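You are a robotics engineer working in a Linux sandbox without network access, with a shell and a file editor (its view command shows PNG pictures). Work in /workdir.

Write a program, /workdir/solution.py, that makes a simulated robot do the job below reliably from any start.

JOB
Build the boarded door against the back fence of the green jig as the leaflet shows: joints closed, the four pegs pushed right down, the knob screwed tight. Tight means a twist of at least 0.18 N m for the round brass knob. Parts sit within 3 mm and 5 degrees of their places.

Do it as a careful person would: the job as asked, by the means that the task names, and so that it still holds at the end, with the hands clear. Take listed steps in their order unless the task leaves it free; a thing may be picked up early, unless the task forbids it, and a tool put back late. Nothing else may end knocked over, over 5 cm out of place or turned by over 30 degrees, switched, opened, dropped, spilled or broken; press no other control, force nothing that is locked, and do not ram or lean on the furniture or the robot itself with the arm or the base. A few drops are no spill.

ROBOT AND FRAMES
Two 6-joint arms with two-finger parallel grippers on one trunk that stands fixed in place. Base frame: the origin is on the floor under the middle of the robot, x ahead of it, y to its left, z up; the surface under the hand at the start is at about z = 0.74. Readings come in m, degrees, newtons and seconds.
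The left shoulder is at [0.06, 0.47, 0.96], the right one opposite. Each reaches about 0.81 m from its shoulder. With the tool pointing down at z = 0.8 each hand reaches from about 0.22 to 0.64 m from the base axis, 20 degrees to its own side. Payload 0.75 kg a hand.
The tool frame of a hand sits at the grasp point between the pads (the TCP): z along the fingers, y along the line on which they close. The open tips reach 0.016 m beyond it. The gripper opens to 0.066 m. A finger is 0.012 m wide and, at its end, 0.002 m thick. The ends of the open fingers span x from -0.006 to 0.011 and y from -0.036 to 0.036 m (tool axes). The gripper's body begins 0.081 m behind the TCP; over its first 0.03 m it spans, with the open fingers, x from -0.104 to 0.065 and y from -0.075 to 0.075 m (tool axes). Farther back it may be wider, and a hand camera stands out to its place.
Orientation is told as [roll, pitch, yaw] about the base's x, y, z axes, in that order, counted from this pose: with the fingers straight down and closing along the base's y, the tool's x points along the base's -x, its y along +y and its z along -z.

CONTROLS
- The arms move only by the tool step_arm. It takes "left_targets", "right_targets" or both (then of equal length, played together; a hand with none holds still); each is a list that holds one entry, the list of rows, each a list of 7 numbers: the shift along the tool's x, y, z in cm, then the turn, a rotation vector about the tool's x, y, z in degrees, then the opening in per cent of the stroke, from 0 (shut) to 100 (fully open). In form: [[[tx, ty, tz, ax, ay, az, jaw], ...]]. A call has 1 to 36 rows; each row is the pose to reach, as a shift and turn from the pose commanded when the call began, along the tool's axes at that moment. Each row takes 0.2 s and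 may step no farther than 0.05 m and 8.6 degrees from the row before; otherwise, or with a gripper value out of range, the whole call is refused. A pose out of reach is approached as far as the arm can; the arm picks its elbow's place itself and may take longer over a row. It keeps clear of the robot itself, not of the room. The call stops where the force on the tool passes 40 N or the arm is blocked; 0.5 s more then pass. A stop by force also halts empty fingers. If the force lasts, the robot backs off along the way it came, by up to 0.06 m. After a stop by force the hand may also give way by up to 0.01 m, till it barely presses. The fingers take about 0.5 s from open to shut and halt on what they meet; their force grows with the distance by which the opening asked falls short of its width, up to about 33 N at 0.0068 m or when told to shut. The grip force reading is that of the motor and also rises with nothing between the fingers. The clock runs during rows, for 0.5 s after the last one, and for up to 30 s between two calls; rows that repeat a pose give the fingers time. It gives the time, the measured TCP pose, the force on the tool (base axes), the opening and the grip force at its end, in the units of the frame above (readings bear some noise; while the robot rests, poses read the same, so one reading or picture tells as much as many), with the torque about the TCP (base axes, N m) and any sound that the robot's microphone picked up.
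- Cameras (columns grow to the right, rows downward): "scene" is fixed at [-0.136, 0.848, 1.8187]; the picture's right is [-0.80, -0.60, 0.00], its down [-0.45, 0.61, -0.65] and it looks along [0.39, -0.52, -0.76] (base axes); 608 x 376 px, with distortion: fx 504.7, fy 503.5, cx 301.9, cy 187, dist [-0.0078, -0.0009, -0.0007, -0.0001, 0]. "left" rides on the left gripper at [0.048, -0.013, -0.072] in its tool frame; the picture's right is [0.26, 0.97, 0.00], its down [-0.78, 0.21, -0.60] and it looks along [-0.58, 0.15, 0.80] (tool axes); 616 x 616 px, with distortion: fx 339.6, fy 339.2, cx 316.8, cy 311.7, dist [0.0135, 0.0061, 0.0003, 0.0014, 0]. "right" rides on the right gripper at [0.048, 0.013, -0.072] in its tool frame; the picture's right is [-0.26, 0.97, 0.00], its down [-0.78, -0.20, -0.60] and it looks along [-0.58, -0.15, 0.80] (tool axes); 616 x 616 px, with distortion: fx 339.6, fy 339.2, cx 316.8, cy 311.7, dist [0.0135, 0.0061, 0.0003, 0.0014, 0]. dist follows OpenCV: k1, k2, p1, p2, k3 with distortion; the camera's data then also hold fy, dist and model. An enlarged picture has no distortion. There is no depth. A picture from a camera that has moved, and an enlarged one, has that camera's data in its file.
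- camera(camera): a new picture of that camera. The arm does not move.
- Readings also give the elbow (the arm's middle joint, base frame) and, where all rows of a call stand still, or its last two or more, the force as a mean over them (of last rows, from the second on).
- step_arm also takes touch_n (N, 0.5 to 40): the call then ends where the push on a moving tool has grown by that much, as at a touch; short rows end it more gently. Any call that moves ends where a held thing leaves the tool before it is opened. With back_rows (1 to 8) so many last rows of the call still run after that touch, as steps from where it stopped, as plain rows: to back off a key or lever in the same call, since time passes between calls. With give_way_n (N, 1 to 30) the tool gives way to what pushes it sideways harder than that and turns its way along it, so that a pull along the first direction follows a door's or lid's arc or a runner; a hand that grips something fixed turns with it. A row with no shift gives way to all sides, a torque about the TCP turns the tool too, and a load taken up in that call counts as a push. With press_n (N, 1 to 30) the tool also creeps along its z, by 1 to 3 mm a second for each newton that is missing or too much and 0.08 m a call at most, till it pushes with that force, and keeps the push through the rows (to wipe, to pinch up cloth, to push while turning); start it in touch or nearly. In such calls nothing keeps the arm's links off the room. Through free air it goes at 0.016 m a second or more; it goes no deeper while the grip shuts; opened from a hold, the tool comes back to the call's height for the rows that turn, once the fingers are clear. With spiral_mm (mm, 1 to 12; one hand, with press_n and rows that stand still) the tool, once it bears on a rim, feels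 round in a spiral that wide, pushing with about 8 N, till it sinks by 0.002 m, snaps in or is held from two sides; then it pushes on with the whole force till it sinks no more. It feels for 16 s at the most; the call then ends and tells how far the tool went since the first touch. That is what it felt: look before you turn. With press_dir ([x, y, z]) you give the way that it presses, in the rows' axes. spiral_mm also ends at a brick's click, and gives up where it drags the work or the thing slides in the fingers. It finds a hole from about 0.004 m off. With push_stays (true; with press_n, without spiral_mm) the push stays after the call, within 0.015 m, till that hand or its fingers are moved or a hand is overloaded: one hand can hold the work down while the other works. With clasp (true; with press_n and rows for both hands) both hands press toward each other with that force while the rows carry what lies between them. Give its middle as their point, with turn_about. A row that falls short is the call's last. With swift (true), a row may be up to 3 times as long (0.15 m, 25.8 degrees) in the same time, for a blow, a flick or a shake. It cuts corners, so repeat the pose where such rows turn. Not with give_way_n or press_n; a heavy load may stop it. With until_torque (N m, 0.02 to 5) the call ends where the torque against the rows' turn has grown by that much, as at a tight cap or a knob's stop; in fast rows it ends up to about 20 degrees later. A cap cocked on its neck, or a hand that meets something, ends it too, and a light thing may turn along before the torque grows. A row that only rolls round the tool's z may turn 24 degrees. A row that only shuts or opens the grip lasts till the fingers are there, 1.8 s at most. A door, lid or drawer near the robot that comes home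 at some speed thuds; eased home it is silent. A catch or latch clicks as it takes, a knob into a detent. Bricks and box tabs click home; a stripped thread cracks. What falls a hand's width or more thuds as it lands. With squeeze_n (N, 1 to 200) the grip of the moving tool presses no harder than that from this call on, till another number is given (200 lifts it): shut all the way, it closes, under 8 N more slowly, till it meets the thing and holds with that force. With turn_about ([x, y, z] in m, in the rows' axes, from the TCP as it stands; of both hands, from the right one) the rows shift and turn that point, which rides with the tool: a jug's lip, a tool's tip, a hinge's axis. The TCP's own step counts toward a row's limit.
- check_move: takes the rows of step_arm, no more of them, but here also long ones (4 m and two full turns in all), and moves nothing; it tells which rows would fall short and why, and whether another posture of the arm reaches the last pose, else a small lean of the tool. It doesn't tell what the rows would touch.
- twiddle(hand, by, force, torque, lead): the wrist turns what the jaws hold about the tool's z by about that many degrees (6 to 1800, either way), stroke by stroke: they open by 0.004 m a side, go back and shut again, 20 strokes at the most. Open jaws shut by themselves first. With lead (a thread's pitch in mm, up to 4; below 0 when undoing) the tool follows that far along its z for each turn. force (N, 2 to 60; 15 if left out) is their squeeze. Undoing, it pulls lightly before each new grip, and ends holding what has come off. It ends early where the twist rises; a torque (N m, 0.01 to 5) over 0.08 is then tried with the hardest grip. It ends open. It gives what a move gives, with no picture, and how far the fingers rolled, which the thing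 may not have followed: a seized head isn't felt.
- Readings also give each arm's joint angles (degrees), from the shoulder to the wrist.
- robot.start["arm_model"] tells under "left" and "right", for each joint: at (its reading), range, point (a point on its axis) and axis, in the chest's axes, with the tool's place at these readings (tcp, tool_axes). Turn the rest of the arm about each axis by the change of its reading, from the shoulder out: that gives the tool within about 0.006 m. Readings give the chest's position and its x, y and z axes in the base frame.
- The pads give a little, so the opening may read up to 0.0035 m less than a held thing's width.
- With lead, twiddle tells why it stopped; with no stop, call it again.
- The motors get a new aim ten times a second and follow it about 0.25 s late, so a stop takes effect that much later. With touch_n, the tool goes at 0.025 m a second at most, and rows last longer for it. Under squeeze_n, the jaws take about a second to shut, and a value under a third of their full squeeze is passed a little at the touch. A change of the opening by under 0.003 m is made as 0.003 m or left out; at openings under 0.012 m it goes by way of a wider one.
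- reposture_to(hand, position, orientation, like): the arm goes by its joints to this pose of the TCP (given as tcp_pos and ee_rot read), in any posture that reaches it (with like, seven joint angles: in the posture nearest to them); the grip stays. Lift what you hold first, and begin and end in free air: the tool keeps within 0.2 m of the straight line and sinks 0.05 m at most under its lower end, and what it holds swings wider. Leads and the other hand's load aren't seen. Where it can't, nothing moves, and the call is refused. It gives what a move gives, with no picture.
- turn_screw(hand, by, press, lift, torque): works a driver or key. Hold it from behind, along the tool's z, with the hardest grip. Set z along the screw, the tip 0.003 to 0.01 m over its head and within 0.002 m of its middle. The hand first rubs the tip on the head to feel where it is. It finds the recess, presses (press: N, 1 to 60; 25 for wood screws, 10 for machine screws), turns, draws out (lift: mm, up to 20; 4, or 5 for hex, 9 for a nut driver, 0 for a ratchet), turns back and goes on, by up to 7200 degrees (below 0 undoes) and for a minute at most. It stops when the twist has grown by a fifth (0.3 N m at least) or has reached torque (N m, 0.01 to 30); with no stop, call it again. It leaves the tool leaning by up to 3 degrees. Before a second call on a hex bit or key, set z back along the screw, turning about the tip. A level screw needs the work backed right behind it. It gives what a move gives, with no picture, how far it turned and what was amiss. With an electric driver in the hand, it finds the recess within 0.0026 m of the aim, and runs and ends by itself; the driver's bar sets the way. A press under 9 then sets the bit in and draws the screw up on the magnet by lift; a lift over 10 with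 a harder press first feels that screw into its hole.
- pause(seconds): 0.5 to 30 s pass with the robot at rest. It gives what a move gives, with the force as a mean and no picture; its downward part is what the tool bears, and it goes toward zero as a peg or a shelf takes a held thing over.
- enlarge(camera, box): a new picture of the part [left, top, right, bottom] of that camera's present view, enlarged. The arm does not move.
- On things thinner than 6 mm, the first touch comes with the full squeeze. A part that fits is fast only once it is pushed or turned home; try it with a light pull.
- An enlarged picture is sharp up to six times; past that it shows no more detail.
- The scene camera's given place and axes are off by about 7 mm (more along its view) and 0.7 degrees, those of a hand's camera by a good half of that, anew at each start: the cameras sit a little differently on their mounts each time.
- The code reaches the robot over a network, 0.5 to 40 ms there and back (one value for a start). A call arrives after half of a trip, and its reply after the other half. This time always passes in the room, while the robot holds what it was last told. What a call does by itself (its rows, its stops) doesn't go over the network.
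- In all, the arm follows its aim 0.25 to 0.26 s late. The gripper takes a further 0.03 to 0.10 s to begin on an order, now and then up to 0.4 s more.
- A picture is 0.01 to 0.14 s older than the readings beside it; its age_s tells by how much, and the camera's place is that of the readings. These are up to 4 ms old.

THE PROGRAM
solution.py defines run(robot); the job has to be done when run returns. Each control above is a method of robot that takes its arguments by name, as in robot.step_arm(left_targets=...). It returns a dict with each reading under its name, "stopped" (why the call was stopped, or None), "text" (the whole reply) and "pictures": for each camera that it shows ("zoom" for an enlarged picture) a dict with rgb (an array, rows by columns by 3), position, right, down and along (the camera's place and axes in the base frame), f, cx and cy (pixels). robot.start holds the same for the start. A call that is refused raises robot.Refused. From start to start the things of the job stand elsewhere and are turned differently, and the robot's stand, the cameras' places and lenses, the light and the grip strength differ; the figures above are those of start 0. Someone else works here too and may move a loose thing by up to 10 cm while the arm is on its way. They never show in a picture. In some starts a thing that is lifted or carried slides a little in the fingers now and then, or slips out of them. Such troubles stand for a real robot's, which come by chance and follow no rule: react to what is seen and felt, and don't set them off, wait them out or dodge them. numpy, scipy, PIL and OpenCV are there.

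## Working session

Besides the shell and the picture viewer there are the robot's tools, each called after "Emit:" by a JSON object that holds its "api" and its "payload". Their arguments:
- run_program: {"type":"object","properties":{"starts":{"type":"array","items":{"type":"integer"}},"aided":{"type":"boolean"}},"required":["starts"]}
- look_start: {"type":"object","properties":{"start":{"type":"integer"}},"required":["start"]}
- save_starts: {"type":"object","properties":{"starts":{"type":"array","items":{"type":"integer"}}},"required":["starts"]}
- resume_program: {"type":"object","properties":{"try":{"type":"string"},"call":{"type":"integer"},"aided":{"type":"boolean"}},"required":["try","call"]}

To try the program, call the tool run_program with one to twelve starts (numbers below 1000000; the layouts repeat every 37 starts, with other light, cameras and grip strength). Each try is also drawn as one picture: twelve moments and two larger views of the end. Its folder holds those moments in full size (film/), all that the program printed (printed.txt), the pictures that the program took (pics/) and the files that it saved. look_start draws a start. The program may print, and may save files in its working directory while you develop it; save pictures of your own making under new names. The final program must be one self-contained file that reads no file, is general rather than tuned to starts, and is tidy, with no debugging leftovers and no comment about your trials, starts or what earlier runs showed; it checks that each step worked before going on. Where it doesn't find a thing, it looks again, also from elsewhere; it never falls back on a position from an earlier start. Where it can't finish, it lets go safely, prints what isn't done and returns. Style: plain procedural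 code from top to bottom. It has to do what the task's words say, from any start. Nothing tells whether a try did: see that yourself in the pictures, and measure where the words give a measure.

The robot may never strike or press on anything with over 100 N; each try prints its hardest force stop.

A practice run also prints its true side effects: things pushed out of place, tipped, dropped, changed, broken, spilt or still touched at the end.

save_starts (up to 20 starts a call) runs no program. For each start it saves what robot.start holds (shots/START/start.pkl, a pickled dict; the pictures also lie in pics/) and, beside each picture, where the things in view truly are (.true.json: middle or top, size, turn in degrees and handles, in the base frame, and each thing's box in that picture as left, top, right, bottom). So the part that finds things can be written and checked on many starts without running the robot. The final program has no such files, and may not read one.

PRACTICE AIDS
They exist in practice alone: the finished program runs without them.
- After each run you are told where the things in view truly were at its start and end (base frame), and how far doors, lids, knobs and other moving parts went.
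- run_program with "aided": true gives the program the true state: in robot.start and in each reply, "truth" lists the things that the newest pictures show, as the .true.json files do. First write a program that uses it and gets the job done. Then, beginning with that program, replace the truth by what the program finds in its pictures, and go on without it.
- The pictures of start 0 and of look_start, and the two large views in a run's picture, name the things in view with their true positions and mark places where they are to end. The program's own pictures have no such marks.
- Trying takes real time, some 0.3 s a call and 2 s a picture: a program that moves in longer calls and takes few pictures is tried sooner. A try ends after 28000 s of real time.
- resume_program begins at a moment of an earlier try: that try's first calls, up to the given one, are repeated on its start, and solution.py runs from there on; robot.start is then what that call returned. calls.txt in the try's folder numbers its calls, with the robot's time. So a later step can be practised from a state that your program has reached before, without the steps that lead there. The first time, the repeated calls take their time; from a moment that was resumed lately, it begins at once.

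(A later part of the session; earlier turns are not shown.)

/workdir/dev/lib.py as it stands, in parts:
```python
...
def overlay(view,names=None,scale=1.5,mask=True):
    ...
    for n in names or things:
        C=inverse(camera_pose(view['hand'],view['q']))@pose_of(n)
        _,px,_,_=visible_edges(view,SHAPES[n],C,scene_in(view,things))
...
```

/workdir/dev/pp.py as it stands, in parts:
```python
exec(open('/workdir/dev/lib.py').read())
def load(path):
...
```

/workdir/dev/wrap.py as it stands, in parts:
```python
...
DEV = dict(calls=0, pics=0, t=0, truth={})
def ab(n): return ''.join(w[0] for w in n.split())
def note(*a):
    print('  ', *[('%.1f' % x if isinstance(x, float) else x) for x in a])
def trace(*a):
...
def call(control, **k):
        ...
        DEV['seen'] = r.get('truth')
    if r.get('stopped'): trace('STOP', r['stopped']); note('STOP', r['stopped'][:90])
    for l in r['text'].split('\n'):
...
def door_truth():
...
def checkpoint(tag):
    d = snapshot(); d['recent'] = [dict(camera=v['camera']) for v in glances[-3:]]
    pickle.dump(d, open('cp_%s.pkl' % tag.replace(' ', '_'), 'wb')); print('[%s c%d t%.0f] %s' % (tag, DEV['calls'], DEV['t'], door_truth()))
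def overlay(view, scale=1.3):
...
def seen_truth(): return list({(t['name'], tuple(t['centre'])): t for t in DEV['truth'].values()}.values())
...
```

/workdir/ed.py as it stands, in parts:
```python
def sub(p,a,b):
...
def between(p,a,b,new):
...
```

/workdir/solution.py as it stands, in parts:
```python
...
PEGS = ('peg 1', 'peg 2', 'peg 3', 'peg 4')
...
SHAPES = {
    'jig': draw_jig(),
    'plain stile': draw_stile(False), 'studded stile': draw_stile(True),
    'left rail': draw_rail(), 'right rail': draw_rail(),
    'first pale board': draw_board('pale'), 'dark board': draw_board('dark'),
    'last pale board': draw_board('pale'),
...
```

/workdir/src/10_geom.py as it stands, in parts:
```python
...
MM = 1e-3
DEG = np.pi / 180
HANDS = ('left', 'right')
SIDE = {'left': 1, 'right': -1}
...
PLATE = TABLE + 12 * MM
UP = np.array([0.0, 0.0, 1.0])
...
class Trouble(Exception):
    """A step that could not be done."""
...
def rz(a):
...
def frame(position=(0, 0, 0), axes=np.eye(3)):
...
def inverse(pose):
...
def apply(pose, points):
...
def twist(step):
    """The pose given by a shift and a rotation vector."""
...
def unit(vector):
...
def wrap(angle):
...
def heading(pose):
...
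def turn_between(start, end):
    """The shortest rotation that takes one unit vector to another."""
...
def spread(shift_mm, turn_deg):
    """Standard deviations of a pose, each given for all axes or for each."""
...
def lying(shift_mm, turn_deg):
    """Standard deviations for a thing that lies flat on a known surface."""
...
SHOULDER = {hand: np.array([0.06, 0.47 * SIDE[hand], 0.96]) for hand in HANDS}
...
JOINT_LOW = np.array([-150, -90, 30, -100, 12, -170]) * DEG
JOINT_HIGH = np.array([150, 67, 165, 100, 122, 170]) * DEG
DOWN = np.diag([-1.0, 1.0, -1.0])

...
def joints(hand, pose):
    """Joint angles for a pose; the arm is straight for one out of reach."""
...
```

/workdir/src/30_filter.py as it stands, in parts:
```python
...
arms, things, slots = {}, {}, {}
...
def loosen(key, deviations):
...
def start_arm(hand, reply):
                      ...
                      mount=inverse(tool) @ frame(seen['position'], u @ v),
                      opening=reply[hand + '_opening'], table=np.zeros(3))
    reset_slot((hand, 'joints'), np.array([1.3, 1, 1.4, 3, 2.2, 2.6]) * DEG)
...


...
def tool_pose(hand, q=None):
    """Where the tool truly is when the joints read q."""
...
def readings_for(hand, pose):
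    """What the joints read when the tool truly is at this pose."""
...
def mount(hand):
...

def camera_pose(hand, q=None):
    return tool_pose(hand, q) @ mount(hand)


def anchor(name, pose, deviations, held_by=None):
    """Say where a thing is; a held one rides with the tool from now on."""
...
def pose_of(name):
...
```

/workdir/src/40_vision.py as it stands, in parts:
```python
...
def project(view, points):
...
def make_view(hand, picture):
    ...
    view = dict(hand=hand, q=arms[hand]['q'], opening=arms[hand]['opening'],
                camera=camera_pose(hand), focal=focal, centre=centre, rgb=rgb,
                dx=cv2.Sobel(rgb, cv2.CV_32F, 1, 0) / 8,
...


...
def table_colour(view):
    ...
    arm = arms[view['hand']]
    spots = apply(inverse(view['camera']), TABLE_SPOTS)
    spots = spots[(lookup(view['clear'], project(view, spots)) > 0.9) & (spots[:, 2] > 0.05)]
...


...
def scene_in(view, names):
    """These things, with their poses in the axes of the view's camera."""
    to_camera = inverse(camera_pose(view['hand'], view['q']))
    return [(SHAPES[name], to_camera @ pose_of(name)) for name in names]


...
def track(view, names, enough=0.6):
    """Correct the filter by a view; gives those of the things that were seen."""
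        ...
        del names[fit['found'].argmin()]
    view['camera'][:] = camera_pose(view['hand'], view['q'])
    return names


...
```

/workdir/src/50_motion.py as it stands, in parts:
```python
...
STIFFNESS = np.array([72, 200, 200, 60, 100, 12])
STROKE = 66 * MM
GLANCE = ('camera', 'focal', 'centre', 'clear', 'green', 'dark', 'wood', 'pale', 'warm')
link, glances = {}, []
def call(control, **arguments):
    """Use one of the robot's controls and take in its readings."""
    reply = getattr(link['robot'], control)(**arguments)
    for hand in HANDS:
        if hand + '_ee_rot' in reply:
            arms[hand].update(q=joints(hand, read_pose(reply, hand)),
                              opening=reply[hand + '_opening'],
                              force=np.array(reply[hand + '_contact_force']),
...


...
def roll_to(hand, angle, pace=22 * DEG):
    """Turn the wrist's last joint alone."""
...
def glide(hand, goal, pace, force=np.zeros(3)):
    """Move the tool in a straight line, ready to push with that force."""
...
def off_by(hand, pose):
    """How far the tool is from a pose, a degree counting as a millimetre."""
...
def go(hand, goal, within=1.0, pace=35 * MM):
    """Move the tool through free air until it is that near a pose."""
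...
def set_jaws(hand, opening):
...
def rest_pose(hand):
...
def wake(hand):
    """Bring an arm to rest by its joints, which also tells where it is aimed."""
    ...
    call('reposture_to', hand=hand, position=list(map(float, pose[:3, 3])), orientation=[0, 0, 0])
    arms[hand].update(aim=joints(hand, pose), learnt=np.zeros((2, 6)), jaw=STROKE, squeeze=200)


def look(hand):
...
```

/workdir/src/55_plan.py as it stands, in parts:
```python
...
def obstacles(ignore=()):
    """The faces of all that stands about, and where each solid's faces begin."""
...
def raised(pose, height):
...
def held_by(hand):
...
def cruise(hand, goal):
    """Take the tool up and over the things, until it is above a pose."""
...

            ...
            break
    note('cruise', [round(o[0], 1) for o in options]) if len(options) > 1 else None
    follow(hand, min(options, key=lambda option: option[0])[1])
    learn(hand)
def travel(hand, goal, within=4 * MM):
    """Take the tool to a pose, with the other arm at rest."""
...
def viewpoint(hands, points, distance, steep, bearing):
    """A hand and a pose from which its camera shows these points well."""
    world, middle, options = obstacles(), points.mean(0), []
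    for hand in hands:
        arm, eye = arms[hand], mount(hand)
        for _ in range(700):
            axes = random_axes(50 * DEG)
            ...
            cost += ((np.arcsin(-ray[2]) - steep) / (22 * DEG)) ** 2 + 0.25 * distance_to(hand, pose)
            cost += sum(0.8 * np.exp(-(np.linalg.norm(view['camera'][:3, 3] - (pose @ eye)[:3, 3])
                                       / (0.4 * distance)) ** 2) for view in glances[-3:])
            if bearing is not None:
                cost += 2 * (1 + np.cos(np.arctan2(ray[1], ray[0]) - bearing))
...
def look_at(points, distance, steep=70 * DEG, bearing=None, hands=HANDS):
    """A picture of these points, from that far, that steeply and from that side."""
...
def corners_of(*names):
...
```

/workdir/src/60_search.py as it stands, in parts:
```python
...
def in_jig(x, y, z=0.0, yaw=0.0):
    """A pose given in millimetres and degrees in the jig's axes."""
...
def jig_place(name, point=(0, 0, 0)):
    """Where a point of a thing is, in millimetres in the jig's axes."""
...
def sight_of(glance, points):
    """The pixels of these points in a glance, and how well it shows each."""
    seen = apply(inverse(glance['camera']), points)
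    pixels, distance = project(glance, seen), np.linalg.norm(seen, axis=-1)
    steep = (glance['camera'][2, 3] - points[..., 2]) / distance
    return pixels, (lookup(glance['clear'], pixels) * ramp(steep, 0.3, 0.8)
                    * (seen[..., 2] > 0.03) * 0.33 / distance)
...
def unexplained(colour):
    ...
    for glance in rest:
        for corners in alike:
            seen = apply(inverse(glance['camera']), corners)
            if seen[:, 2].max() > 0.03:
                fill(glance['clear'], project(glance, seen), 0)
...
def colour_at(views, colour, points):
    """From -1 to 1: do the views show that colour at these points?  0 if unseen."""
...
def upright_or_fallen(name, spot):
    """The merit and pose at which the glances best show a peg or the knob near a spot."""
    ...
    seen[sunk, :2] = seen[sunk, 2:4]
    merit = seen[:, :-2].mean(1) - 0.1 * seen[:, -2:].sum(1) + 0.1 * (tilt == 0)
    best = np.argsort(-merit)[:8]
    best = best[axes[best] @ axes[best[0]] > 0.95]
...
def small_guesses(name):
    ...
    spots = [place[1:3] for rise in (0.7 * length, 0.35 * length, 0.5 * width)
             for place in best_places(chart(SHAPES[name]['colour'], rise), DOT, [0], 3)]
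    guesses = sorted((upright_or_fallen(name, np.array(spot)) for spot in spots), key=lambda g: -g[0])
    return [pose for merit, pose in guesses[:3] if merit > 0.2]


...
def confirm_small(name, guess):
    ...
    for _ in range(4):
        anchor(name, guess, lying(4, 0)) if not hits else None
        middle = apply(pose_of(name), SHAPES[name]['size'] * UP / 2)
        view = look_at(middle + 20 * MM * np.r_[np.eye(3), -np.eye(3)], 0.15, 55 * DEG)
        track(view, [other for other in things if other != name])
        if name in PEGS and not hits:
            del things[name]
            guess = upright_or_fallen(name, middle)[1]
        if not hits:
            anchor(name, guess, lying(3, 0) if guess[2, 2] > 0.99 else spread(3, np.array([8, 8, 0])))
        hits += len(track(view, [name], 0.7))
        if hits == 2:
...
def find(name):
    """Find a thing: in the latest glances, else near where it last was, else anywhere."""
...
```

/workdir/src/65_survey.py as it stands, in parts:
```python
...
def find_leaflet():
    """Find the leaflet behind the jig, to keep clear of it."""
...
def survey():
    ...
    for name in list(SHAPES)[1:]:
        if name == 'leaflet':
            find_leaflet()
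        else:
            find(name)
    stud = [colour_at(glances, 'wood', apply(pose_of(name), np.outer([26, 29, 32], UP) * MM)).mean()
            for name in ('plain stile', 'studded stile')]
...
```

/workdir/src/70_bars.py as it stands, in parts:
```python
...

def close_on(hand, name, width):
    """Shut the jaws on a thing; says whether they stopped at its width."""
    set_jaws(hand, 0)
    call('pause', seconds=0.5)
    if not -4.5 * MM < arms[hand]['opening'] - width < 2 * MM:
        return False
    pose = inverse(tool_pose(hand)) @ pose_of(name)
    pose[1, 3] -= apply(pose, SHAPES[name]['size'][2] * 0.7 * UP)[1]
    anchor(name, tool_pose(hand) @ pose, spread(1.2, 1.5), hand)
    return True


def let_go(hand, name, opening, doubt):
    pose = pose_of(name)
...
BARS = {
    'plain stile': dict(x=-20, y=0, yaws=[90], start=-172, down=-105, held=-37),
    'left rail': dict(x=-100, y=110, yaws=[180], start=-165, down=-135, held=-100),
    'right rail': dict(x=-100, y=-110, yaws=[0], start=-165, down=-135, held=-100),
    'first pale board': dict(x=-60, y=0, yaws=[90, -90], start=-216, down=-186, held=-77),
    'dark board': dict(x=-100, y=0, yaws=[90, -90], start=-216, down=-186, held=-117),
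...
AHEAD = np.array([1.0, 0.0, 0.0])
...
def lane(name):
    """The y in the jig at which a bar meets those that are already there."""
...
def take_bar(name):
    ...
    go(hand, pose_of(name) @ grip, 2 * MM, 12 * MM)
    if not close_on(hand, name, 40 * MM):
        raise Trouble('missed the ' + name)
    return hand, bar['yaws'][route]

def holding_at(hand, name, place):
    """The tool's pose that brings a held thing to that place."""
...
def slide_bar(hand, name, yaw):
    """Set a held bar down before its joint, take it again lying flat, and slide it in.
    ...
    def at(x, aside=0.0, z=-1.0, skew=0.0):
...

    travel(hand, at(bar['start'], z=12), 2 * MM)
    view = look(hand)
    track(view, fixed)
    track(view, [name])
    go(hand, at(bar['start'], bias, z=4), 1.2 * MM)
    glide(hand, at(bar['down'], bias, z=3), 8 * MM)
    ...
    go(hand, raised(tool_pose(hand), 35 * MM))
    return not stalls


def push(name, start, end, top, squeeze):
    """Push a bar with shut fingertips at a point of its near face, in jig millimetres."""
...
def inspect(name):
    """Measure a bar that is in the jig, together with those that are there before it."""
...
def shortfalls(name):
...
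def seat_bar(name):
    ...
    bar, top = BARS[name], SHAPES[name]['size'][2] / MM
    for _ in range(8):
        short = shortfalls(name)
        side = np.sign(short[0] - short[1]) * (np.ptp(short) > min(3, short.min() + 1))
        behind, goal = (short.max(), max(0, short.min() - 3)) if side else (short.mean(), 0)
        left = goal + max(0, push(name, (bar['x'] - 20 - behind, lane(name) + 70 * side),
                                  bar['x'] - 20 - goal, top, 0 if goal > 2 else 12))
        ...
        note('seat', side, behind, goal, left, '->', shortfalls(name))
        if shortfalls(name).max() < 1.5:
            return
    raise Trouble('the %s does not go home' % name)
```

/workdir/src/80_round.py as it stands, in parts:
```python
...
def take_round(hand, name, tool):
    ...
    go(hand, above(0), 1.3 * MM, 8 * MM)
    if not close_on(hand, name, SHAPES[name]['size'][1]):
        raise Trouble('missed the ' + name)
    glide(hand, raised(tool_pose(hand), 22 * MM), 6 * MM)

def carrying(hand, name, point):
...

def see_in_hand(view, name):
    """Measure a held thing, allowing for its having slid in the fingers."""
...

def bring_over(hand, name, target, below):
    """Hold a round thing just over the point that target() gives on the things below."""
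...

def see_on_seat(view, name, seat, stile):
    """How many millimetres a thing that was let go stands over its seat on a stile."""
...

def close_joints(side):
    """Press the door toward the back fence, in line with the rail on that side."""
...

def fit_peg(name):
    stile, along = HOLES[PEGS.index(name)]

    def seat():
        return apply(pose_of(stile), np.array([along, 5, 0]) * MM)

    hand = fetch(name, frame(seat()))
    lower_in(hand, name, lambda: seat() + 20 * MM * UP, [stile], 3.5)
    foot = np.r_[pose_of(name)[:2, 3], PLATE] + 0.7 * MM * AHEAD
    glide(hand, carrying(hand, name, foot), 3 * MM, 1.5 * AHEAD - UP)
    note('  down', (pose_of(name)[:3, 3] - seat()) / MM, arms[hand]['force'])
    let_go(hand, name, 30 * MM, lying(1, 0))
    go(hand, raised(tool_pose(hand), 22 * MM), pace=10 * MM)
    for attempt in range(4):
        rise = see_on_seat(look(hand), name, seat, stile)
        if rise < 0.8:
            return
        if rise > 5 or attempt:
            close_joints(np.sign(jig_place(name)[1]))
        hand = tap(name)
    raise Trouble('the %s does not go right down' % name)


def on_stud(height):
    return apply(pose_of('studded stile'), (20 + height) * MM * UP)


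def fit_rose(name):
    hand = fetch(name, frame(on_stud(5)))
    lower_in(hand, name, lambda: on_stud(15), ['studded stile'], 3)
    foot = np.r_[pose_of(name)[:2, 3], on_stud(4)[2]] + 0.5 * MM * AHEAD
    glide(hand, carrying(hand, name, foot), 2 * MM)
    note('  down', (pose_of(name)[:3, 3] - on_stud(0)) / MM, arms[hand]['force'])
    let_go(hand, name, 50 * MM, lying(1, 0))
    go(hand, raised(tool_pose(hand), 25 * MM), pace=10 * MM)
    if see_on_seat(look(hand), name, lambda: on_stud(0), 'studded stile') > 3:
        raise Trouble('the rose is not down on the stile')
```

```bash
cd /workdir && export OMP_NUM_THREADS=1 && python3 - <<'E'
from ed import *
# cameras of glances follow the filter
sub('src/30_filter.py','''def camera_pose(hand, q=None):
    return tool_pose(hand, q) @ mount(hand)
''','''def camera_of(view):
    return tool_pose(view['hand'], view['q']) @ mount(view['hand'])
''')
sub('src/40_vision.py',"camera=camera_pose(hand), focal","focal")
sub('src/40_vision.py',"inverse(view['camera'])","inverse(camera_of(view))")
sub('src/40_vision.py',"inverse(camera_pose(view['hand'], view['q']))","inverse(camera_of(view))")
sub('src/40_vision.py',"    view['camera'][:] = camera_pose(view['hand'], view['q'])\n","")
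sub('src/50_motion.py',"GLANCE = ('camera', ","GLANCE = ('hand', 'q', ")
sub('src/55_plan.py',"""    world, middle, options = obstacles(), points.mean(0), []
    for hand in hands:
        arm, eye""","""    world, middle, options = obstacles(), points.mean(0), []
    before = np.reshape([camera_of(glance)[:3, 3] for glance in glances[-3:]], (-1, 3))
    for hand in hands:
        arm, eye""")
sub('src/55_plan.py',"""            cost += sum(0.8 * np.exp(-(np.linalg.norm(view['camera'][:3, 3] - (pose @ eye)[:3, 3])
                                       / (0.4 * distance)) ** 2) for view in glances[-3:])
""","""            cost += 0.8 * np.exp(-((before - (pose @ eye)[:3, 3]) ** 2).sum(1) / (0.4 * distance) ** 2).sum()
""")
sub('src/55_plan.py',"    note('cruise', [round(o[0], 1) for o in options]) if len(options) > 1 else None\n","")
sub('src/60_search.py',"""    seen = apply(inverse(glance['camera']), points)
    pixels, distance = project(glance, seen), np.linalg.norm(seen, axis=-1)
    steep = (glance['camera'][2, 3] - points[..., 2]) / distance
""","""    camera = camera_of(glance)
    seen = apply(inverse(camera), points)
    pixels, distance = project(glance, seen), np.linalg.norm(seen, axis=-1)
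    steep = (camera[2, 3] - points[..., 2]) / distance
""")
sub('src/60_search.py',"""        for corners in alike:
            seen = apply(inverse(glance['camera']), corners)
""","""        to_camera = inverse(camera_of(glance))
        for corners in alike:
            seen = apply(to_camera, corners)
""")
# narrow things have something else on both sides
sub('src/60_search.py',"""    merit = seen[:, :-2].mean(1) - 0.1 * seen[:, -2:].sum(1) + 0.1 * (tilt == 0)
""","""    across = 1.2 * width * np.c_[-np.sin(bearing), np.cos(bearing), np.zeros(count)]
    beside = colour_at(glances, colour, feet + 0.7 * length * axes + np.array([across, -across]))
    merit = seen[:, :-2].mean(1) - 0.1 * seen[:, -2:].sum(1) - 0.3 * beside.max(0) + 0.1 * (tilt == 0)
""")
sub('src/60_search.py',"""    guesses = sorted((upright_or_fallen(name, np.array(spot)) for spot in spots), key=lambda g: -g[0])
    return [pose for merit, pose in guesses[:3] if merit > 0.2]
""","""    guesses = []
    for merit, pose in sorted((upright_or_fallen(name, np.array(spot)) for spot in spots),
                              key=lambda guess: -guess[0]):
        if merit > 0.3 and all(np.linalg.norm((pose - other)[:3, 3]) > 2 * width for other in guesses):
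            guesses.append(pose)
    return guesses[:4]
""")
sub('src/60_search.py',"DOT, [0], 3)]","DOT, [0], 4)]")
sub('src/60_search.py',"""        anchor(name, guess, lying(4, 0)) if not hits else None
        middle = apply(pose_of(name), SHAPES[name]['size'] * UP / 2)
        view = look_at(middle + 20 * MM * np.r_[np.eye(3), -np.eye(3)], 0.15, 55 * DEG)
        track(view, [other for other in things if other != name])
        if name in PEGS and not hits:
            del things[name]
            guess = upright_or_fallen(name, middle)[1]
        if not hits:
            anchor(name, guess, lying(3, 0) if guess[2, 2] > 0.99 else spread(3, np.array([8, 8, 0])))
""","""        middle = apply(guess, SHAPES[name]['size'] * UP / 2)
        view = look_at(middle + 20 * MM * np.r_[np.eye(3), -np.eye(3)], 0.15, 55 * DEG)
        track(view, [other for other in things if other != name])
        if not hits:
            things.pop(name, None)
            merit, guess = upright_or_fallen(name, middle) if name in PEGS else (1, guess)
            anchor(name, guess, lying(3, 0) if guess[2, 2] > 0.99 else spread(3, np.array([8, 8, 0])))
            if merit < 0.3:
                break
""")
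open('/workdir/src/60_search.py','a').write('''def find_again(name):
    """Find a thing that is not where it was; its block may have been moved with it."""
    block = 'peg block' if name in PEGS else 'knob block' if name in ('rose', 'knob') else None
    lost = [name]
    if block in things and not track(look_at(corners_of(block), 0.2), [block]):
        to_block = inverse(pose_of(block))
        riders = [other for other in (*PEGS, 'knob', 'rose') if other in things
                  and np.all(np.abs(to_block @ pose_of(other))[:2, 3] < SHAPES[block]['size'][:2] / 2)]
        for rider in riders:
            del things[rider]
        lost = [block] + riders + lost * (name not in riders)
    for other in lost:
        find(other)


''')
# motion
sub('src/50_motion.py',"""    reply = getattr(link['robot'], control)(**arguments)
""","""    try:
        reply = getattr(link['robot'], control)(**arguments)
    except link['robot'].Refused as refusal:
        raise Trouble('%s was refused: %s' % (control, refusal)) from None
""")
sub('src/50_motion.py',"""    arms[hand].update(aim=joints(hand, pose), learnt=np.zeros((2, 6)), jaw=STROKE, squeeze=200)
""","""    arms[hand].update(aim=joints(hand, pose), learnt=np.zeros((2, 6)), squeeze=200)
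""")
sub('src/30_filter.py',"opening=reply[hand + '_opening'], table=np.zeros(3))","opening=reply[hand + '_opening'], jaw=STROKE, table=np.zeros(3))")
sub('src/50_motion.py',"STROKE = 66 * MM\n","")
sub('src/10_geom.py',"DOWN = np.diag","STROKE = 66 * MM\nDOWN = np.diag")

# bars
sub('src/70_bars.py',"""    anchor(name, tool_pose(hand) @ pose, spread(1.2, 1.5), hand)
    return True
""","""    anchor(name, tool_pose(hand) @ pose, spread(1.2, 1.5), hand)
    things[name]['taken_from'] = pose_of(name)
""")
sub('src/70_bars.py','''    """Shut the jaws on a thing; says whether they stopped at its width."""''','''    """Shut the jaws on a thing, and make sure that they stop at its width."""''')
sub('src/70_bars.py',"""< 2 * MM:
        return False
""","""< 2 * MM:
        raise Trouble('the fingers missed the ' + name)
""")
sub('src/70_bars.py',"""    if not close_on(hand, name, 40 * MM):
        raise Trouble('missed the ' + name)
""","""    close_on(hand, name)
""")
sub('src/70_bars.py',"def close_on(hand, name, width):","def close_on(hand, name):")
sub('src/70_bars.py',"arms[hand]['opening'] - width < 2","arms[hand]['opening'] - SHAPES[name]['size'][1] < 2")
sub('src/80_round.py',"""    if not close_on(hand, name, SHAPES[name]['size'][1]):
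        raise Trouble('missed the ' + name)
""","""    close_on(hand, name)
""")
sub('src/70_bars.py',"""    travel(hand, at(bar['start'], z=12), 2 * MM)
    view = look(hand)
    track(view, fixed)
    track(view, [name])
""","""    for height in (36, 12):
        travel(hand, at(bar['start'], z=height), 3 * MM)
        view = look(hand)
        track(view, fixed)
        see_in_hand(view, name)
""")
s=open('/workdir/src/80_round.py').read(); i=s.index('def see_in_hand'); j=s.index('def bring_over'); blk=s[i:j]; open('/workdir/src/80_round.py','w').write(s[:i]+s[j:])
sub('src/70_bars.py',"def let_go(",blk+"def let_go(")
s=open('/workdir/src/70_bars.py').read().rstrip('\n')
open('/workdir/src/70_bars.py','w').write(s+'''


def seat_rail(name):
    """Push a rail home by its free tenon."""
    for _ in range(3):
        x, y, _ = jig_place(name, (0, 0, 0))
        note('rail', x - jig_place('plain stile')[0], y - lane(name))
        if x > BARS[name]['x'] - 1.5:
            return
        if not engaged(name):
            break
        push(name, (x - 90, y), BARS[name]['x'] - 90, 13, 12)
        loosen(name, lying(1 + (BARS[name]['x'] - x) / 2, 1.5))
        inspect(name)
    raise Trouble('the %s does not go home' % name)


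def engaged(name):
    """Whether a bar lies in its lane and has entered its joint."""
    bar, (x, y, z) = BARS[name], jig_place(name)
    skew = min(abs(wrap(heading(pose_of(name)) - heading(in_jig(0, 0, 0, yaw)))) for yaw in bar['yaws'])
    return x > bar['down'] + 12 and abs(y - lane(name)) < 6 and abs(z) < 3 and skew < 12 * DEG


def fit_bar(name):
    if not engaged(name):
        hand, yaw = take_bar(name)
        slide_bar(hand, name, yaw)
    inspect(name)
    (seat_rail if 'rail' in name else seat_bar)(name)


''')
sub('src/70_bars.py',"    return not stalls\n","")
sub('src/70_bars.py',"""        short = shortfalls(name)
        side =""","""        short = shortfalls(name)
        if short.max() < 1.5:
            return
        side =""")
sub('src/70_bars.py',"""        if shortfalls(name).max() < 1.5:
            return
""","")
sub('src/70_bars.py',"    for _ in range(8):\n        short","    for _ in range(9):\n        short")

between('src/80_round.py','def see_on_seat','def close_joints','''def stile_of(name):
    return HOLES[PEGS.index(name)][0] if name in PEGS else 'studded stile'


def seat_of(name, rise=0.0):
    """The point so many millimetres over that at which the foot of a round thing belongs."""
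    x, y, z = (HOLES[PEGS.index(name)][1], 5, 0) if name in PEGS else (0, 0, 20 if name == 'rose' else 25)
    return apply(pose_of(stile_of(name)), np.array([x, y, z + rise]) * MM)


def near_seat(name):
    x, y, z = (pose_of(name)[:3, 3] - seat_of(name)) / MM
    return np.hypot(x, y) < 5 and z < (17 if name in PEGS else 13) and pose_of(name)[2, 2] > 0.95


def see_on_seat(name, hand=None):
    """How many millimetres a thing that was let go stands over its seat."""
    for count in range(3):
        around = seat_of(name, 20) + 25 * MM * np.r_[np.eye(3), -np.eye(3)]
        view = look(hand) if hand and not count else look_at(around, 0.15, 50 * DEG)
        del things[name]
        loosen(stile_of(name), lying(1, 0.3))
        track(view, ['jig', stile_of(name)], 0.5)
        for rise, doubt in ((0, 2), (11, 4), (5, 6)):
            anchor(name, frame(seat_of(name, rise)), spread(np.array([0.3, 0.3, doubt]), 0.2 + rise / 8))
            if track(view, [name], 0.75):
                note('rise', name, (pose_of(name)[:3, 3] - seat_of(name)) / MM)
                return (pose_of(name)[2, 3] - seat_of(name)[2]) / MM
    anchor(name, frame(seat_of(name, 25)), lying(9, 0))
    raise Trouble('the %s is not in its place' % name)


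''')
between('src/80_round.py','def fit_peg',None,'''def fit_peg(name):
    hand = None
    if not near_seat(name):
        hand = fetch(name, frame(seat_of(name)))
        lower_in(hand, name, lambda: seat_of(name, 20), [stile_of(name)], 3.5)
        foot = np.r_[pose_of(name)[:2, 3], PLATE] + 0.7 * MM * AHEAD
        glide(hand, carrying(hand, name, foot), 3 * MM, 1.5 * AHEAD - UP)
        note('  down', (pose_of(name)[:3, 3] - seat_of(name)) / MM, arms[hand]['force'])
        let_go(hand, name, 30 * MM, lying(1, 0))
        go(hand, raised(tool_pose(hand), 22 * MM), pace=10 * MM)
    for attempt in range(4):
        rise = see_on_seat(name, hand)
        if rise < 0.8:
            return
        if rise > 5 or attempt:
            close_joints(np.sign(jig_place(name)[1]))
        hand = tap(name)
    raise Trouble('the %s does not go right down' % name)


def fit_rose(name):
    hand = None
    if not near_seat(name) or see_on_seat(name) > 3:
        hand = fetch(name, frame(seat_of(name, 5)))
        lower_in(hand, name, lambda: seat_of(name, 15), ['studded stile'], 3)
        foot = np.r_[pose_of(name)[:2, 3], seat_of(name, 4)[2]] + 0.5 * MM * AHEAD
        glide(hand, carrying(hand, name, foot), 2 * MM)
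        note('  down', (pose_of(name)[:3, 3] - seat_of(name)) / MM, arms[hand]['force'])
        let_go(hand, name, 50 * MM, lying(1, 0))
        go(hand, raised(tool_pose(hand), 25 * MM), pace=10 * MM)
    if see_on_seat(name, hand) > 3:
        raise Trouble('the rose is not down on the stile')


def on_knob(hand):
    """The tool's pose on the knob's axis, as upright as the arm can reach, rolled as it is."""
    point, rolled = pose_of('knob')[:3, 3] + 28 * MM * UP, arms[hand]['q'][5]
    outward = unit((point - SHOULDER[hand]) * [1, 1, 0])
    for lean in np.arange(12) * DEG:
        pose = frame(point, turn_between(-UP, np.sin(lean) * outward - np.cos(lean) * UP) @ DOWN)
        q = readings_for(hand, pose)
        if q[2] > JOINT_LOW[2]:
            break
    return pose @ frame(axes=rz(rolled - q[5]))


def twist_felt(hand, angle):
    """Roll the wrist to an angle in degrees; gives the torque against it."""
    roll_to(hand, angle * DEG)
    return -arms[hand]['moment'] @ tool_pose(hand)[:3, 2]


def take_knob_afresh(hand, idle):
    """Open, roll back, look, and grip the knob again; notes the wrist's own friction in idle."""
    if held_by(hand):
        let_go(hand, 'knob', 44 * MM, lying(1, 0))
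    anchor('knob', frame([*seat_of('knob')[:2], pose_of('knob')[2, 3]]), spread(1.5, 0.2))
    roll_to(hand, -168 * DEG)
    idle += [twist_felt(hand, angle) for angle in (-162, -156)]
    view = look(hand)
    for name in BARS:
        loosen(name, lying(1.5, 0.3))
    loosen('rose', lying(1.5, 0))
    if 'knob' not in track(view, ['jig', 'studded stile', 'knob'], 0.5):
        raise Trouble('the knob is not on the stud')
    if off_by(hand, on_knob(hand)) > MM:
        go(hand, on_knob(hand), MM, 4 * MM)
    close_on(hand, 'knob')


def screw_knob(hand):
    """Turn the knob, stroke by stroke, until it is down and the pads slip at enough twist."""
    idle, arms[hand]['squeeze'] = [], 24
    for _ in range(14):
        take_knob_afresh(hand, idle)
        rise, felt = (pose_of('knob')[2, 3] - seat_of('knob')[2]) / MM, []
        angle = arms[hand]['aim'][5] / DEG
        while angle < 160 and len(felt) < 5:
            angle = min(160, angle + (6 if felt else 40 if rise < 1.5 else 80))
            twist_now = twist_felt(hand, angle) - np.mean(idle)
            felt = felt + [twist_now] if twist_now > 0.12 else []
        note('knob', rise, angle, np.mean(idle) * 100, np.array(felt) * 100, jig_place('studded stile'))
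        if len(felt) == 5 and rise < 2 and np.mean(felt) > 0.24:
            break
        if len(felt) == 5:
            arms[hand]['squeeze'] += 5
    else:
        raise Trouble('the knob does not come tight')
    arms[hand]['squeeze'] = 200
    let_go(hand, 'knob', 50 * MM, lying(1, 0))
    go(hand, raised(tool_pose(hand), 30 * MM), pace=10 * MM)


def fit_knob(name):
    if near_seat(name):
        hand = min(HANDS, key=lambda hand: np.linalg.norm(seat_of(name) - SHOULDER[hand]))
        travel(hand, raised(on_knob(hand), 30 * MM))
        set_jaws(hand, 44 * MM)
        go(hand, on_knob(hand), 2 * MM, 6 * MM)
    else:
        hand = fetch(name, frame(seat_of(name, 7)), 5)
        lower_in(hand, name, lambda: seat_of(name, 10), ['studded stile', 'rose'], 2.5)
        roll_to(hand, 160 * DEG)
    screw_knob(hand)
    if see_on_seat(name, hand) > 1.5:
        raise Trouble('the knob is not down on the rose')


''')
open('/workdir/src/90_job.py','w').write('''# ------------------------------------------------------------------- the job

def put_down(hand, name):
    """Set a thing down that is still in the fingers after a step has failed."""
    if name in BARS and pose_of(name)[2, 3] > PLATE + 5 * MM:
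        place = things[name]['taken_from']
        travel(hand, holding_at(hand, name, raised(place, 20 * MM)))
        glide(hand, holding_at(hand, name, place), 5 * MM)
    elif name not in BARS and not near_seat(name):
        stand_up(hand, name, in_jig(-234, 70 * SIDE[hand]))


def free_hands():
    """Put down what the hands hold and bring both to rest."""
    for hand in sorted(HANDS, key=lambda hand: -off_by(hand, rest_pose(hand))):
        call('pause', seconds=1)
        for name in held_by(hand):
            width = SHAPES[name]['size'][1]
            try:
                if arms[hand]['opening'] > width - 5 * MM:
                    put_down(hand, name)
            except Trouble as trouble:
                print('While putting down the %s, %s.' % (name, trouble))
            if held_by(hand):
                let_go(hand, name, width + 8 * MM, lying(5, 5))
        if arms[hand]['jaw'] == 0:
            set_jaws(hand, arms[hand]['opening'] + 6 * MM)
        glide(hand, raised(tool_pose(hand), 40 * MM), 10 * MM)
        cruise(hand, rest_pose(hand))
        wake(hand)


def persist(step, name):
    """Do a step with a thing; after a failure, find the thing again and start the step anew."""
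    for attempt in range(6):
        try:
            if attempt:
                free_hands()
            if name not in things or attempt and (name in BARS or not near_seat(name)):
                find_again(name)
            elif attempt:
                see_on_seat(name)
            return step(name)
        except Trouble as trouble:
            print('The %s takes another try: %s.' % (name, trouble))
    raise Trouble('the %s could not be fitted' % name)


def close_door():
    """Press the finished door against the back fence, and measure that it is there."""
    for _ in range(3):
        for side in (1, -1):
            close_joints(side)
        loosen('studded stile', lying(2, 1))
        for name in (*PEGS, 'rose', 'knob'):
            anchor(name, frame(seat_of(name)), lying(2, 0))
        inspect('studded stile')
        if shortfalls('studded stile').max() < 2:
            return
    raise Trouble('the door does not lie against the back fence')


STEPS = ([(fit_bar, name) for name in BARS] + [(fit_peg, name) for name in PEGS]
         + [(fit_rose, 'rose'), (fit_knob, 'knob')])


def run(robot):
    link['robot'], to_do = robot, list(STEPS)
    for hand in HANDS:
        start_arm(hand, robot.start)
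    try:
        for hand in HANDS:
            wake(hand)
        survey()
        while to_do:
            persist(*to_do[0])
            del to_do[0]
        close_door()
        print('The door is built.')
    except Trouble as trouble:
        print('Stopped, because %s.  Not fitted: %s.' % (trouble, ', '.join(name for _, name in to_do) or 'nothing'))
    try:
        free_hands()
    except Trouble as trouble:
        print('The hands are not at rest: %s.' % trouble)
''')
sub('src/65_survey.py',"""        if name == 'leaflet':
            find_leaflet()
        else:
            find(name)
""","""        find_leaflet() if name == 'leaflet' else find(name)
""")
# dev
sub('dev/wrap.py',"d['recent'] = [dict(camera=v['camera']) for v in glances[-3:]]","d['recent'] = []")
open('/workdir/dev/x5.py','w').write('''
def vs_truth(names):
    TR = seen_truth(); out = []
    for n in names:
        if n not in things or n == 'jig' or not TR: continue
        P = pose_of(n); c = apply(P, SHAPES[n]['size'][2] / 2 * UP + [.0965 * (n == 'leaflet'), 0, 0]); t = min(TR, key=lambda t: np.linalg.norm(c[:2] - t['centre'][:2]))
        y = {'plain stile': 180, 'studded stile': 0, 'door rail': -90}.get(t['name']); e = np.linalg.norm(c[:2] - t['centre'][:2]) / MM
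        bad = (y is not None and abs(wrap(heading(P) - (t['yaw'] + y) * DEG)) > 1) or ('stile' in n and n != t['name'])
        out.append('%s%.0f%s' % (ab(n), e, '!!' * int(bad)))
    return ' '.join(out)
_survey = survey
def survey():
    _survey(); checkpoint('survey'); print('  ', vs_truth(things), 'pics', DEV['pics'], 'cpu %.0f' % time.process_time(), 'MB', resource.getrusage(resource.RUSAGE_SELF).ru_maxrss // 1024)
import resource
_persist = persist
def persist(step, name):
    trace('=====', name); _persist(step, name); checkpoint(name)
''')
sub('dev/wrap.py',"def note(*a):\n    print('  ', *[('%.1f' % x if isinstance(x, float) else x) for x in a])","def note(*a): trace('#', *a)")
sub('dev/wrap.py',"trace('STOP', r['stopped']); note('STOP', r['stopped'][:90])","trace('STOP', r['stopped'])")
sub('dev/wrap.py',"print('[%s c%d t%.0f] %s' % (tag, DEV['calls'], DEV['t'], door_truth()))","trace('# done', tag, door_truth())")
open('/workdir/dev/x6.py','w').write(open('/workdir/dev/x5.py').read()+"STEPS = []\ndef close_door(): pass\n")
sub('dev/lib.py',"inverse(camera_pose(view['hand'],view['q']))","inverse(camera_of(view))")
E
./mk x6 && python3 -m pyflakes solution.py 2>/dev/null | head; grep -n "camera_pose\|'camera'\]" solution.py
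```

```text
2075:        DEV['pic'] = r['pictures'][k['camera']]
```

Emit:
{"api": "run_program", "payload": {"starts": [1,2,8,15], "aided": true}}

```text
start 1: the program ran to its end; ended at 313 s after 115 calls; force stops 0; side effects: none; picture: runs/026_start1/film.png
truly, at the start (base frame, m): plain stile middle [0.508, 0.181, 0.75], turned 3.0 degrees; studded stile middle [0.459, -0.225, 0.758], turned 177.0 degrees; door rail middle [0.497, 0.258, 0.75], turned -89.0 degrees; door rail middle [0.451, -0.338, 0.75], turned 81.0 degrees; pale door board middle [0.424, 0.324, 0.748], turned -5.0 degrees; dark door board middle [0.455, 0.435, 0.748], turned -174.0 degrees; pale door board middle [0.44, -0.469, 0.748], turned 144.0 degrees; walnut peg middle [0.583, 0.326, 0.758], turned 3.0 degrees; walnut peg middle [0.669, 0.325, 0.764], turned -73.0 degrees; walnut peg middle [0.679, 0.292, 0.764], turned -73.0 degrees; walnut peg middle [0.688, 0.26, 0.764], turned -73.0 degrees; brass knob rose middle [0.605, -0.355, 0.768], turned -96.0 degrees; round brass knob middle [0.598, -0.414, 0.781], turned -96.0 degrees; knob block middle [0.601, -0.385, 0.755], turned -96.0 degrees
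truly, at the end (base frame, m): plain stile middle [0.508, 0.181, 0.75], turned 3.0 degrees; studded stile middle [0.459, -0.225, 0.758], turned 177.0 degrees; door rail middle [0.497, 0.258, 0.75], turned -89.0 degrees; door rail middle [0.451, -0.338, 0.75], turned 81.0 degrees; pale door board middle [0.424, 0.324, 0.748], turned -5.0 degrees; dark door board middle [0.455, 0.435, 0.748], turned -174.0 degrees; pale door board middle [0.44, -0.469, 0.748], turned 144.0 degrees; walnut peg middle [0.583, 0.326, 0.758], turned 3.0 degrees; walnut peg middle [0.669, 0.325, 0.764], turned -73.0 degrees; walnut peg middle [0.679, 0.292, 0.764], turned -73.0 degrees; walnut peg middle [0.688, 0.26, 0.764], turned -73.0 degrees; brass knob rose middle [0.605, -0.355, 0.768], turned -96.0 degrees; round brass knob middle [0.598, -0.414, 0.781], turned -96.0 degrees; short lattice strip middle [0.465, -0.714, 0.758], turned 0.0 degrees; knob block middle [0.601, -0.385, 0.755], turned -96.0 degrees; short lattice strip middle [0.465, -0.748, 0.758], turned 0.0 degrees
   ps4 ss2 lr5 rr2 db6 l5 fpb5 lpb2 pb5 kb3 k2 r3 p15 p25 p36 p46 pics 38 cpu 64 MB 308
The door is built.

start 2: the program ran to its end; ended at 345 s after 131 calls; force stops 0; side effects: none; picture: runs/026_start2/film.png
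truly, at the start (base frame, m): plain stile middle [0.457, 0.196, 0.75], turned 2.0 degrees; studded stile middle [0.418, -0.22, 0.758], turned 1.0 degrees; door rail middle [0.4, 0.26, 0.75], turned -90.0 degrees; door rail middle [0.379, -0.325, 0.75], turned 75.0 degrees; pale door board middle [0.372, 0.319, 0.748], turned 1.0 degrees; dark door board middle [0.372, 0.395, 0.748], turned -167.0 degrees; pale door board middle [0.389, -0.454, 0.748], turned -29.0 degrees; walnut peg middle [0.567, 0.374, 0.764], turned -86.0 degrees; walnut peg middle [0.57, 0.34, 0.764], turned -86.0 degrees; walnut peg middle [0.572, 0.306, 0.764], turned -86.0 degrees; walnut peg middle [0.575, 0.272, 0.764], turned -86.0 degrees; brass knob rose middle [0.602, -0.35, 0.768], turned -101.0 degrees; round brass knob middle [0.591, -0.409, 0.781], turned -101.0 degrees; knob block middle [0.597, -0.379, 0.755], turned -101.0 degrees
truly, at the end (base frame, m): plain stile middle [0.457, 0.196, 0.75], turned 2.0 degrees; studded stile middle [0.418, -0.22, 0.758], turned 1.0 degrees; door rail middle [0.4, 0.26, 0.75], turned -90.0 degrees; door rail middle [0.379, -0.325, 0.75], turned 75.0 degrees; pale door board middle [0.372, 0.319, 0.748], turned 1.0 degrees; dark door board middle [0.372, 0.395, 0.748], turned -167.0 degrees; pale door board middle [0.389, -0.454, 0.748], turned -29.0 degrees; walnut peg middle [0.567, 0.374, 0.764], turned -86.0 degrees; walnut peg middle [0.57, 0.34, 0.764], turned -86.0 degrees; walnut peg middle [0.572, 0.306, 0.764], turned -86.0 degrees; walnut peg middle [0.575, 0.272, 0.764], turned -86.0 degrees; brass knob rose middle [0.602, -0.35, 0.768], turned -101.0 degrees; round brass knob middle [0.591, -0.409, 0.781], turned -101.0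 degrees; short lattice strip middle [0.415, -0.714, 0.758], turned 0.0 degrees; peg block middle [0.571, 0.323, 0.749], turned -86.0 degrees; short lattice strip middle [0.415, -0.748, 0.758], turned 0.0 degrees
   ps2 ss2 lr1 rr4 db1 l5 fpb1 lpb4 pb2 kb5 k5 r4 p12 p22 p32 p42 pics 40 cpu 67 MB 313
The door is built.

start 8: the program ran to its end; ended at 277 s after 107 calls; force stops 0; side effects: none; picture: runs/026_start8/film.png
truly, at the start (base frame, m): plain stile middle [0.454, 0.221, 0.75], turned 180.0 degrees; studded stile middle [0.42, -0.168, 0.758], turned -172.0 degrees; door rail middle [0.328, 0.289, 0.75], turned -95.0 degrees; door rail middle [0.43, -0.264, 0.75], turned 96.0 degrees; pale door board middle [0.414, 0.379, 0.748], turned 5.0 degrees; dark door board middle [0.329, 0.497, 0.748], turned 6.0 degrees; pale door board middle [0.402, -0.386, 0.748], turned -157.0 degrees; walnut peg middle [0.582, 0.443, 0.764], turned -100.0 degrees; walnut peg middle [0.576, 0.41, 0.764], turned -100.0 degrees; walnut peg middle [0.57, 0.377, 0.764], turned -100.0 degrees; walnut peg middle [0.612, 0.297, 0.758], turned 142.0 degrees; brass knob rose middle [0.606, -0.304, 0.768], turned -119.0 degrees; round brass knob middle [0.577, -0.356, 0.781], turned -119.0 degrees; knob block middle [0.591, -0.33, 0.755], turned -119.0 degrees
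truly, at the end (base frame, m): plain stile middle [0.454, 0.221, 0.75], turned 180.0 degrees; studded stile middle [0.42, -0.168, 0.758], turned -172.0 degrees; door rail middle [0.328, 0.289, 0.75], turned -95.0 degrees; door rail middle [0.43, -0.264, 0.75], turned 96.0 degrees; pale door board middle [0.414, 0.379, 0.748], turned 5.0 degrees; dark door board middle [0.329, 0.497, 0.748], turned 6.0 degrees; pale door board middle [0.402, -0.386, 0.748], turned -157.0 degrees; walnut peg middle [0.582, 0.443, 0.764], turned -100.0 degrees; walnut peg middle [0.576, 0.41, 0.764], turned -100.0 degrees; walnut peg middle [0.57, 0.377, 0.764], turned -100.0 degrees; walnut peg middle [0.612, 0.297, 0.758], turned 142.0 degrees; brass knob rose middle [0.606, -0.304, 0.768], turned -119.0 degrees; round brass knob middle [0.577, -0.356, 0.781], turned -119.0 degrees; short lattice strip middle [0.415, -0.664, 0.758], turned 0.0 degrees; short lattice strip middle [0.415, -0.698, 0.758], turned 0.0 degrees; strip rack middle [0.415, -0.715, 0.747], turned -90.0 degrees
   ps1 ss1 lr1 rr2 db1 l3 fpb1 lpb2 pb2 kb2 k2 r2 p11 p22 p32 p42 pics 36 cpu 61 MB 311
The door is built.

start 15: the program ran to its end; ended at 300 s after 116 calls; force stops 0; side effects: none; picture: runs/026_start15/film.png
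truly, at the start (base frame, m): plain stile middle [0.452, 0.235, 0.75], turned -4.0 degrees; studded stile middle [0.48, -0.183, 0.758], turned 174.0 degrees; door rail middle [0.439, 0.313, 0.75], turned -90.0 degrees; door rail middle [0.42, -0.287, 0.75], turned 93.0 degrees; pale door board middle [0.4, 0.383, 0.748], turned 6.0 degrees; dark door board middle [0.438, 0.469, 0.748], turned -7.0 degrees; pale door board middle [0.446, -0.453, 0.748], turned 136.0 degrees; walnut peg middle [0.563, 0.419, 0.756], turned 17.0 degrees; walnut peg middle [0.666, 0.344, 0.758], turned 78.0 degrees; brass knob rose middle [0.64, -0.278, 0.768], turned -91.0 degrees; round brass knob middle [0.639, -0.338, 0.781], turned -91.0 degrees; knob block middle [0.64, -0.308, 0.755], turned -91.0 degrees
truly, at the end (base frame, m): plain stile middle [0.452, 0.235, 0.75], turned -4.0 degrees; studded stile middle [0.48, -0.183, 0.758], turned 174.0 degrees; door rail middle [0.439, 0.313, 0.75], turned -90.0 degrees; door rail middle [0.42, -0.287, 0.75], turned 93.0 degrees; pale door board middle [0.4, 0.383, 0.748], turned 6.0 degrees; dark door board middle [0.438, 0.469, 0.748], turned -7.0 degrees; pale door board middle [0.446, -0.453, 0.748], turned 136.0 degrees; walnut peg middle [0.563, 0.419, 0.756], turned 17.0 degrees; walnut peg middle [0.592, 0.384, 0.764], turned -88.0 degrees; walnut peg middle [0.593, 0.35, 0.764], turned -88.0 degrees; walnut peg middle [0.666, 0.344, 0.758], turned 78.0 degrees; brass knob rose middle [0.64, -0.278, 0.768], turned -91.0 degrees; round brass knob middle [0.639, -0.338, 0.781], turned -91.0 degrees; short lattice strip middle [0.465, -0.664, 0.758], turned 0.0 degrees; short lattice strip middle [0.465, -0.698, 0.758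], turned 0.0 degrees; peg block middle [0.593, 0.367, 0.749], turned -88.0 degrees
   ps4 ss7 lr3 rr8 db3 l5 fpb3 lpb10 pb4 kb8 k7 r7 p14 p23 p33 p43 pics 39 cpu 65 MB 314
The door is built.
```

```bash
cd /workdir && ./mk x5 && grep -h "# " runs/026_start{1,15}/trace.txt | cut -c1-100
```

```text
c33 t83 # side plain stile -174.34895 0
c36 t93 # side studded stile 164.0503 0
c46 t118 # side left rail -112.4 2
c55 t141 # side right rail -54.2 2
c107 t298 # stud [ 96.3 -93.9]
c107 t298 # done survey 
c37 t89 # side plain stile 143.6796 0
c40 t97 # side studded stile 124.85644 0
c44 t106 # side left rail 92.3 1
c54 t130 # side right rail -50.1 2
c99 t259 # point peg 2 31.5
c108 t286 # stud [ 99.1 -98.7]
c108 t286 # done survey 
```

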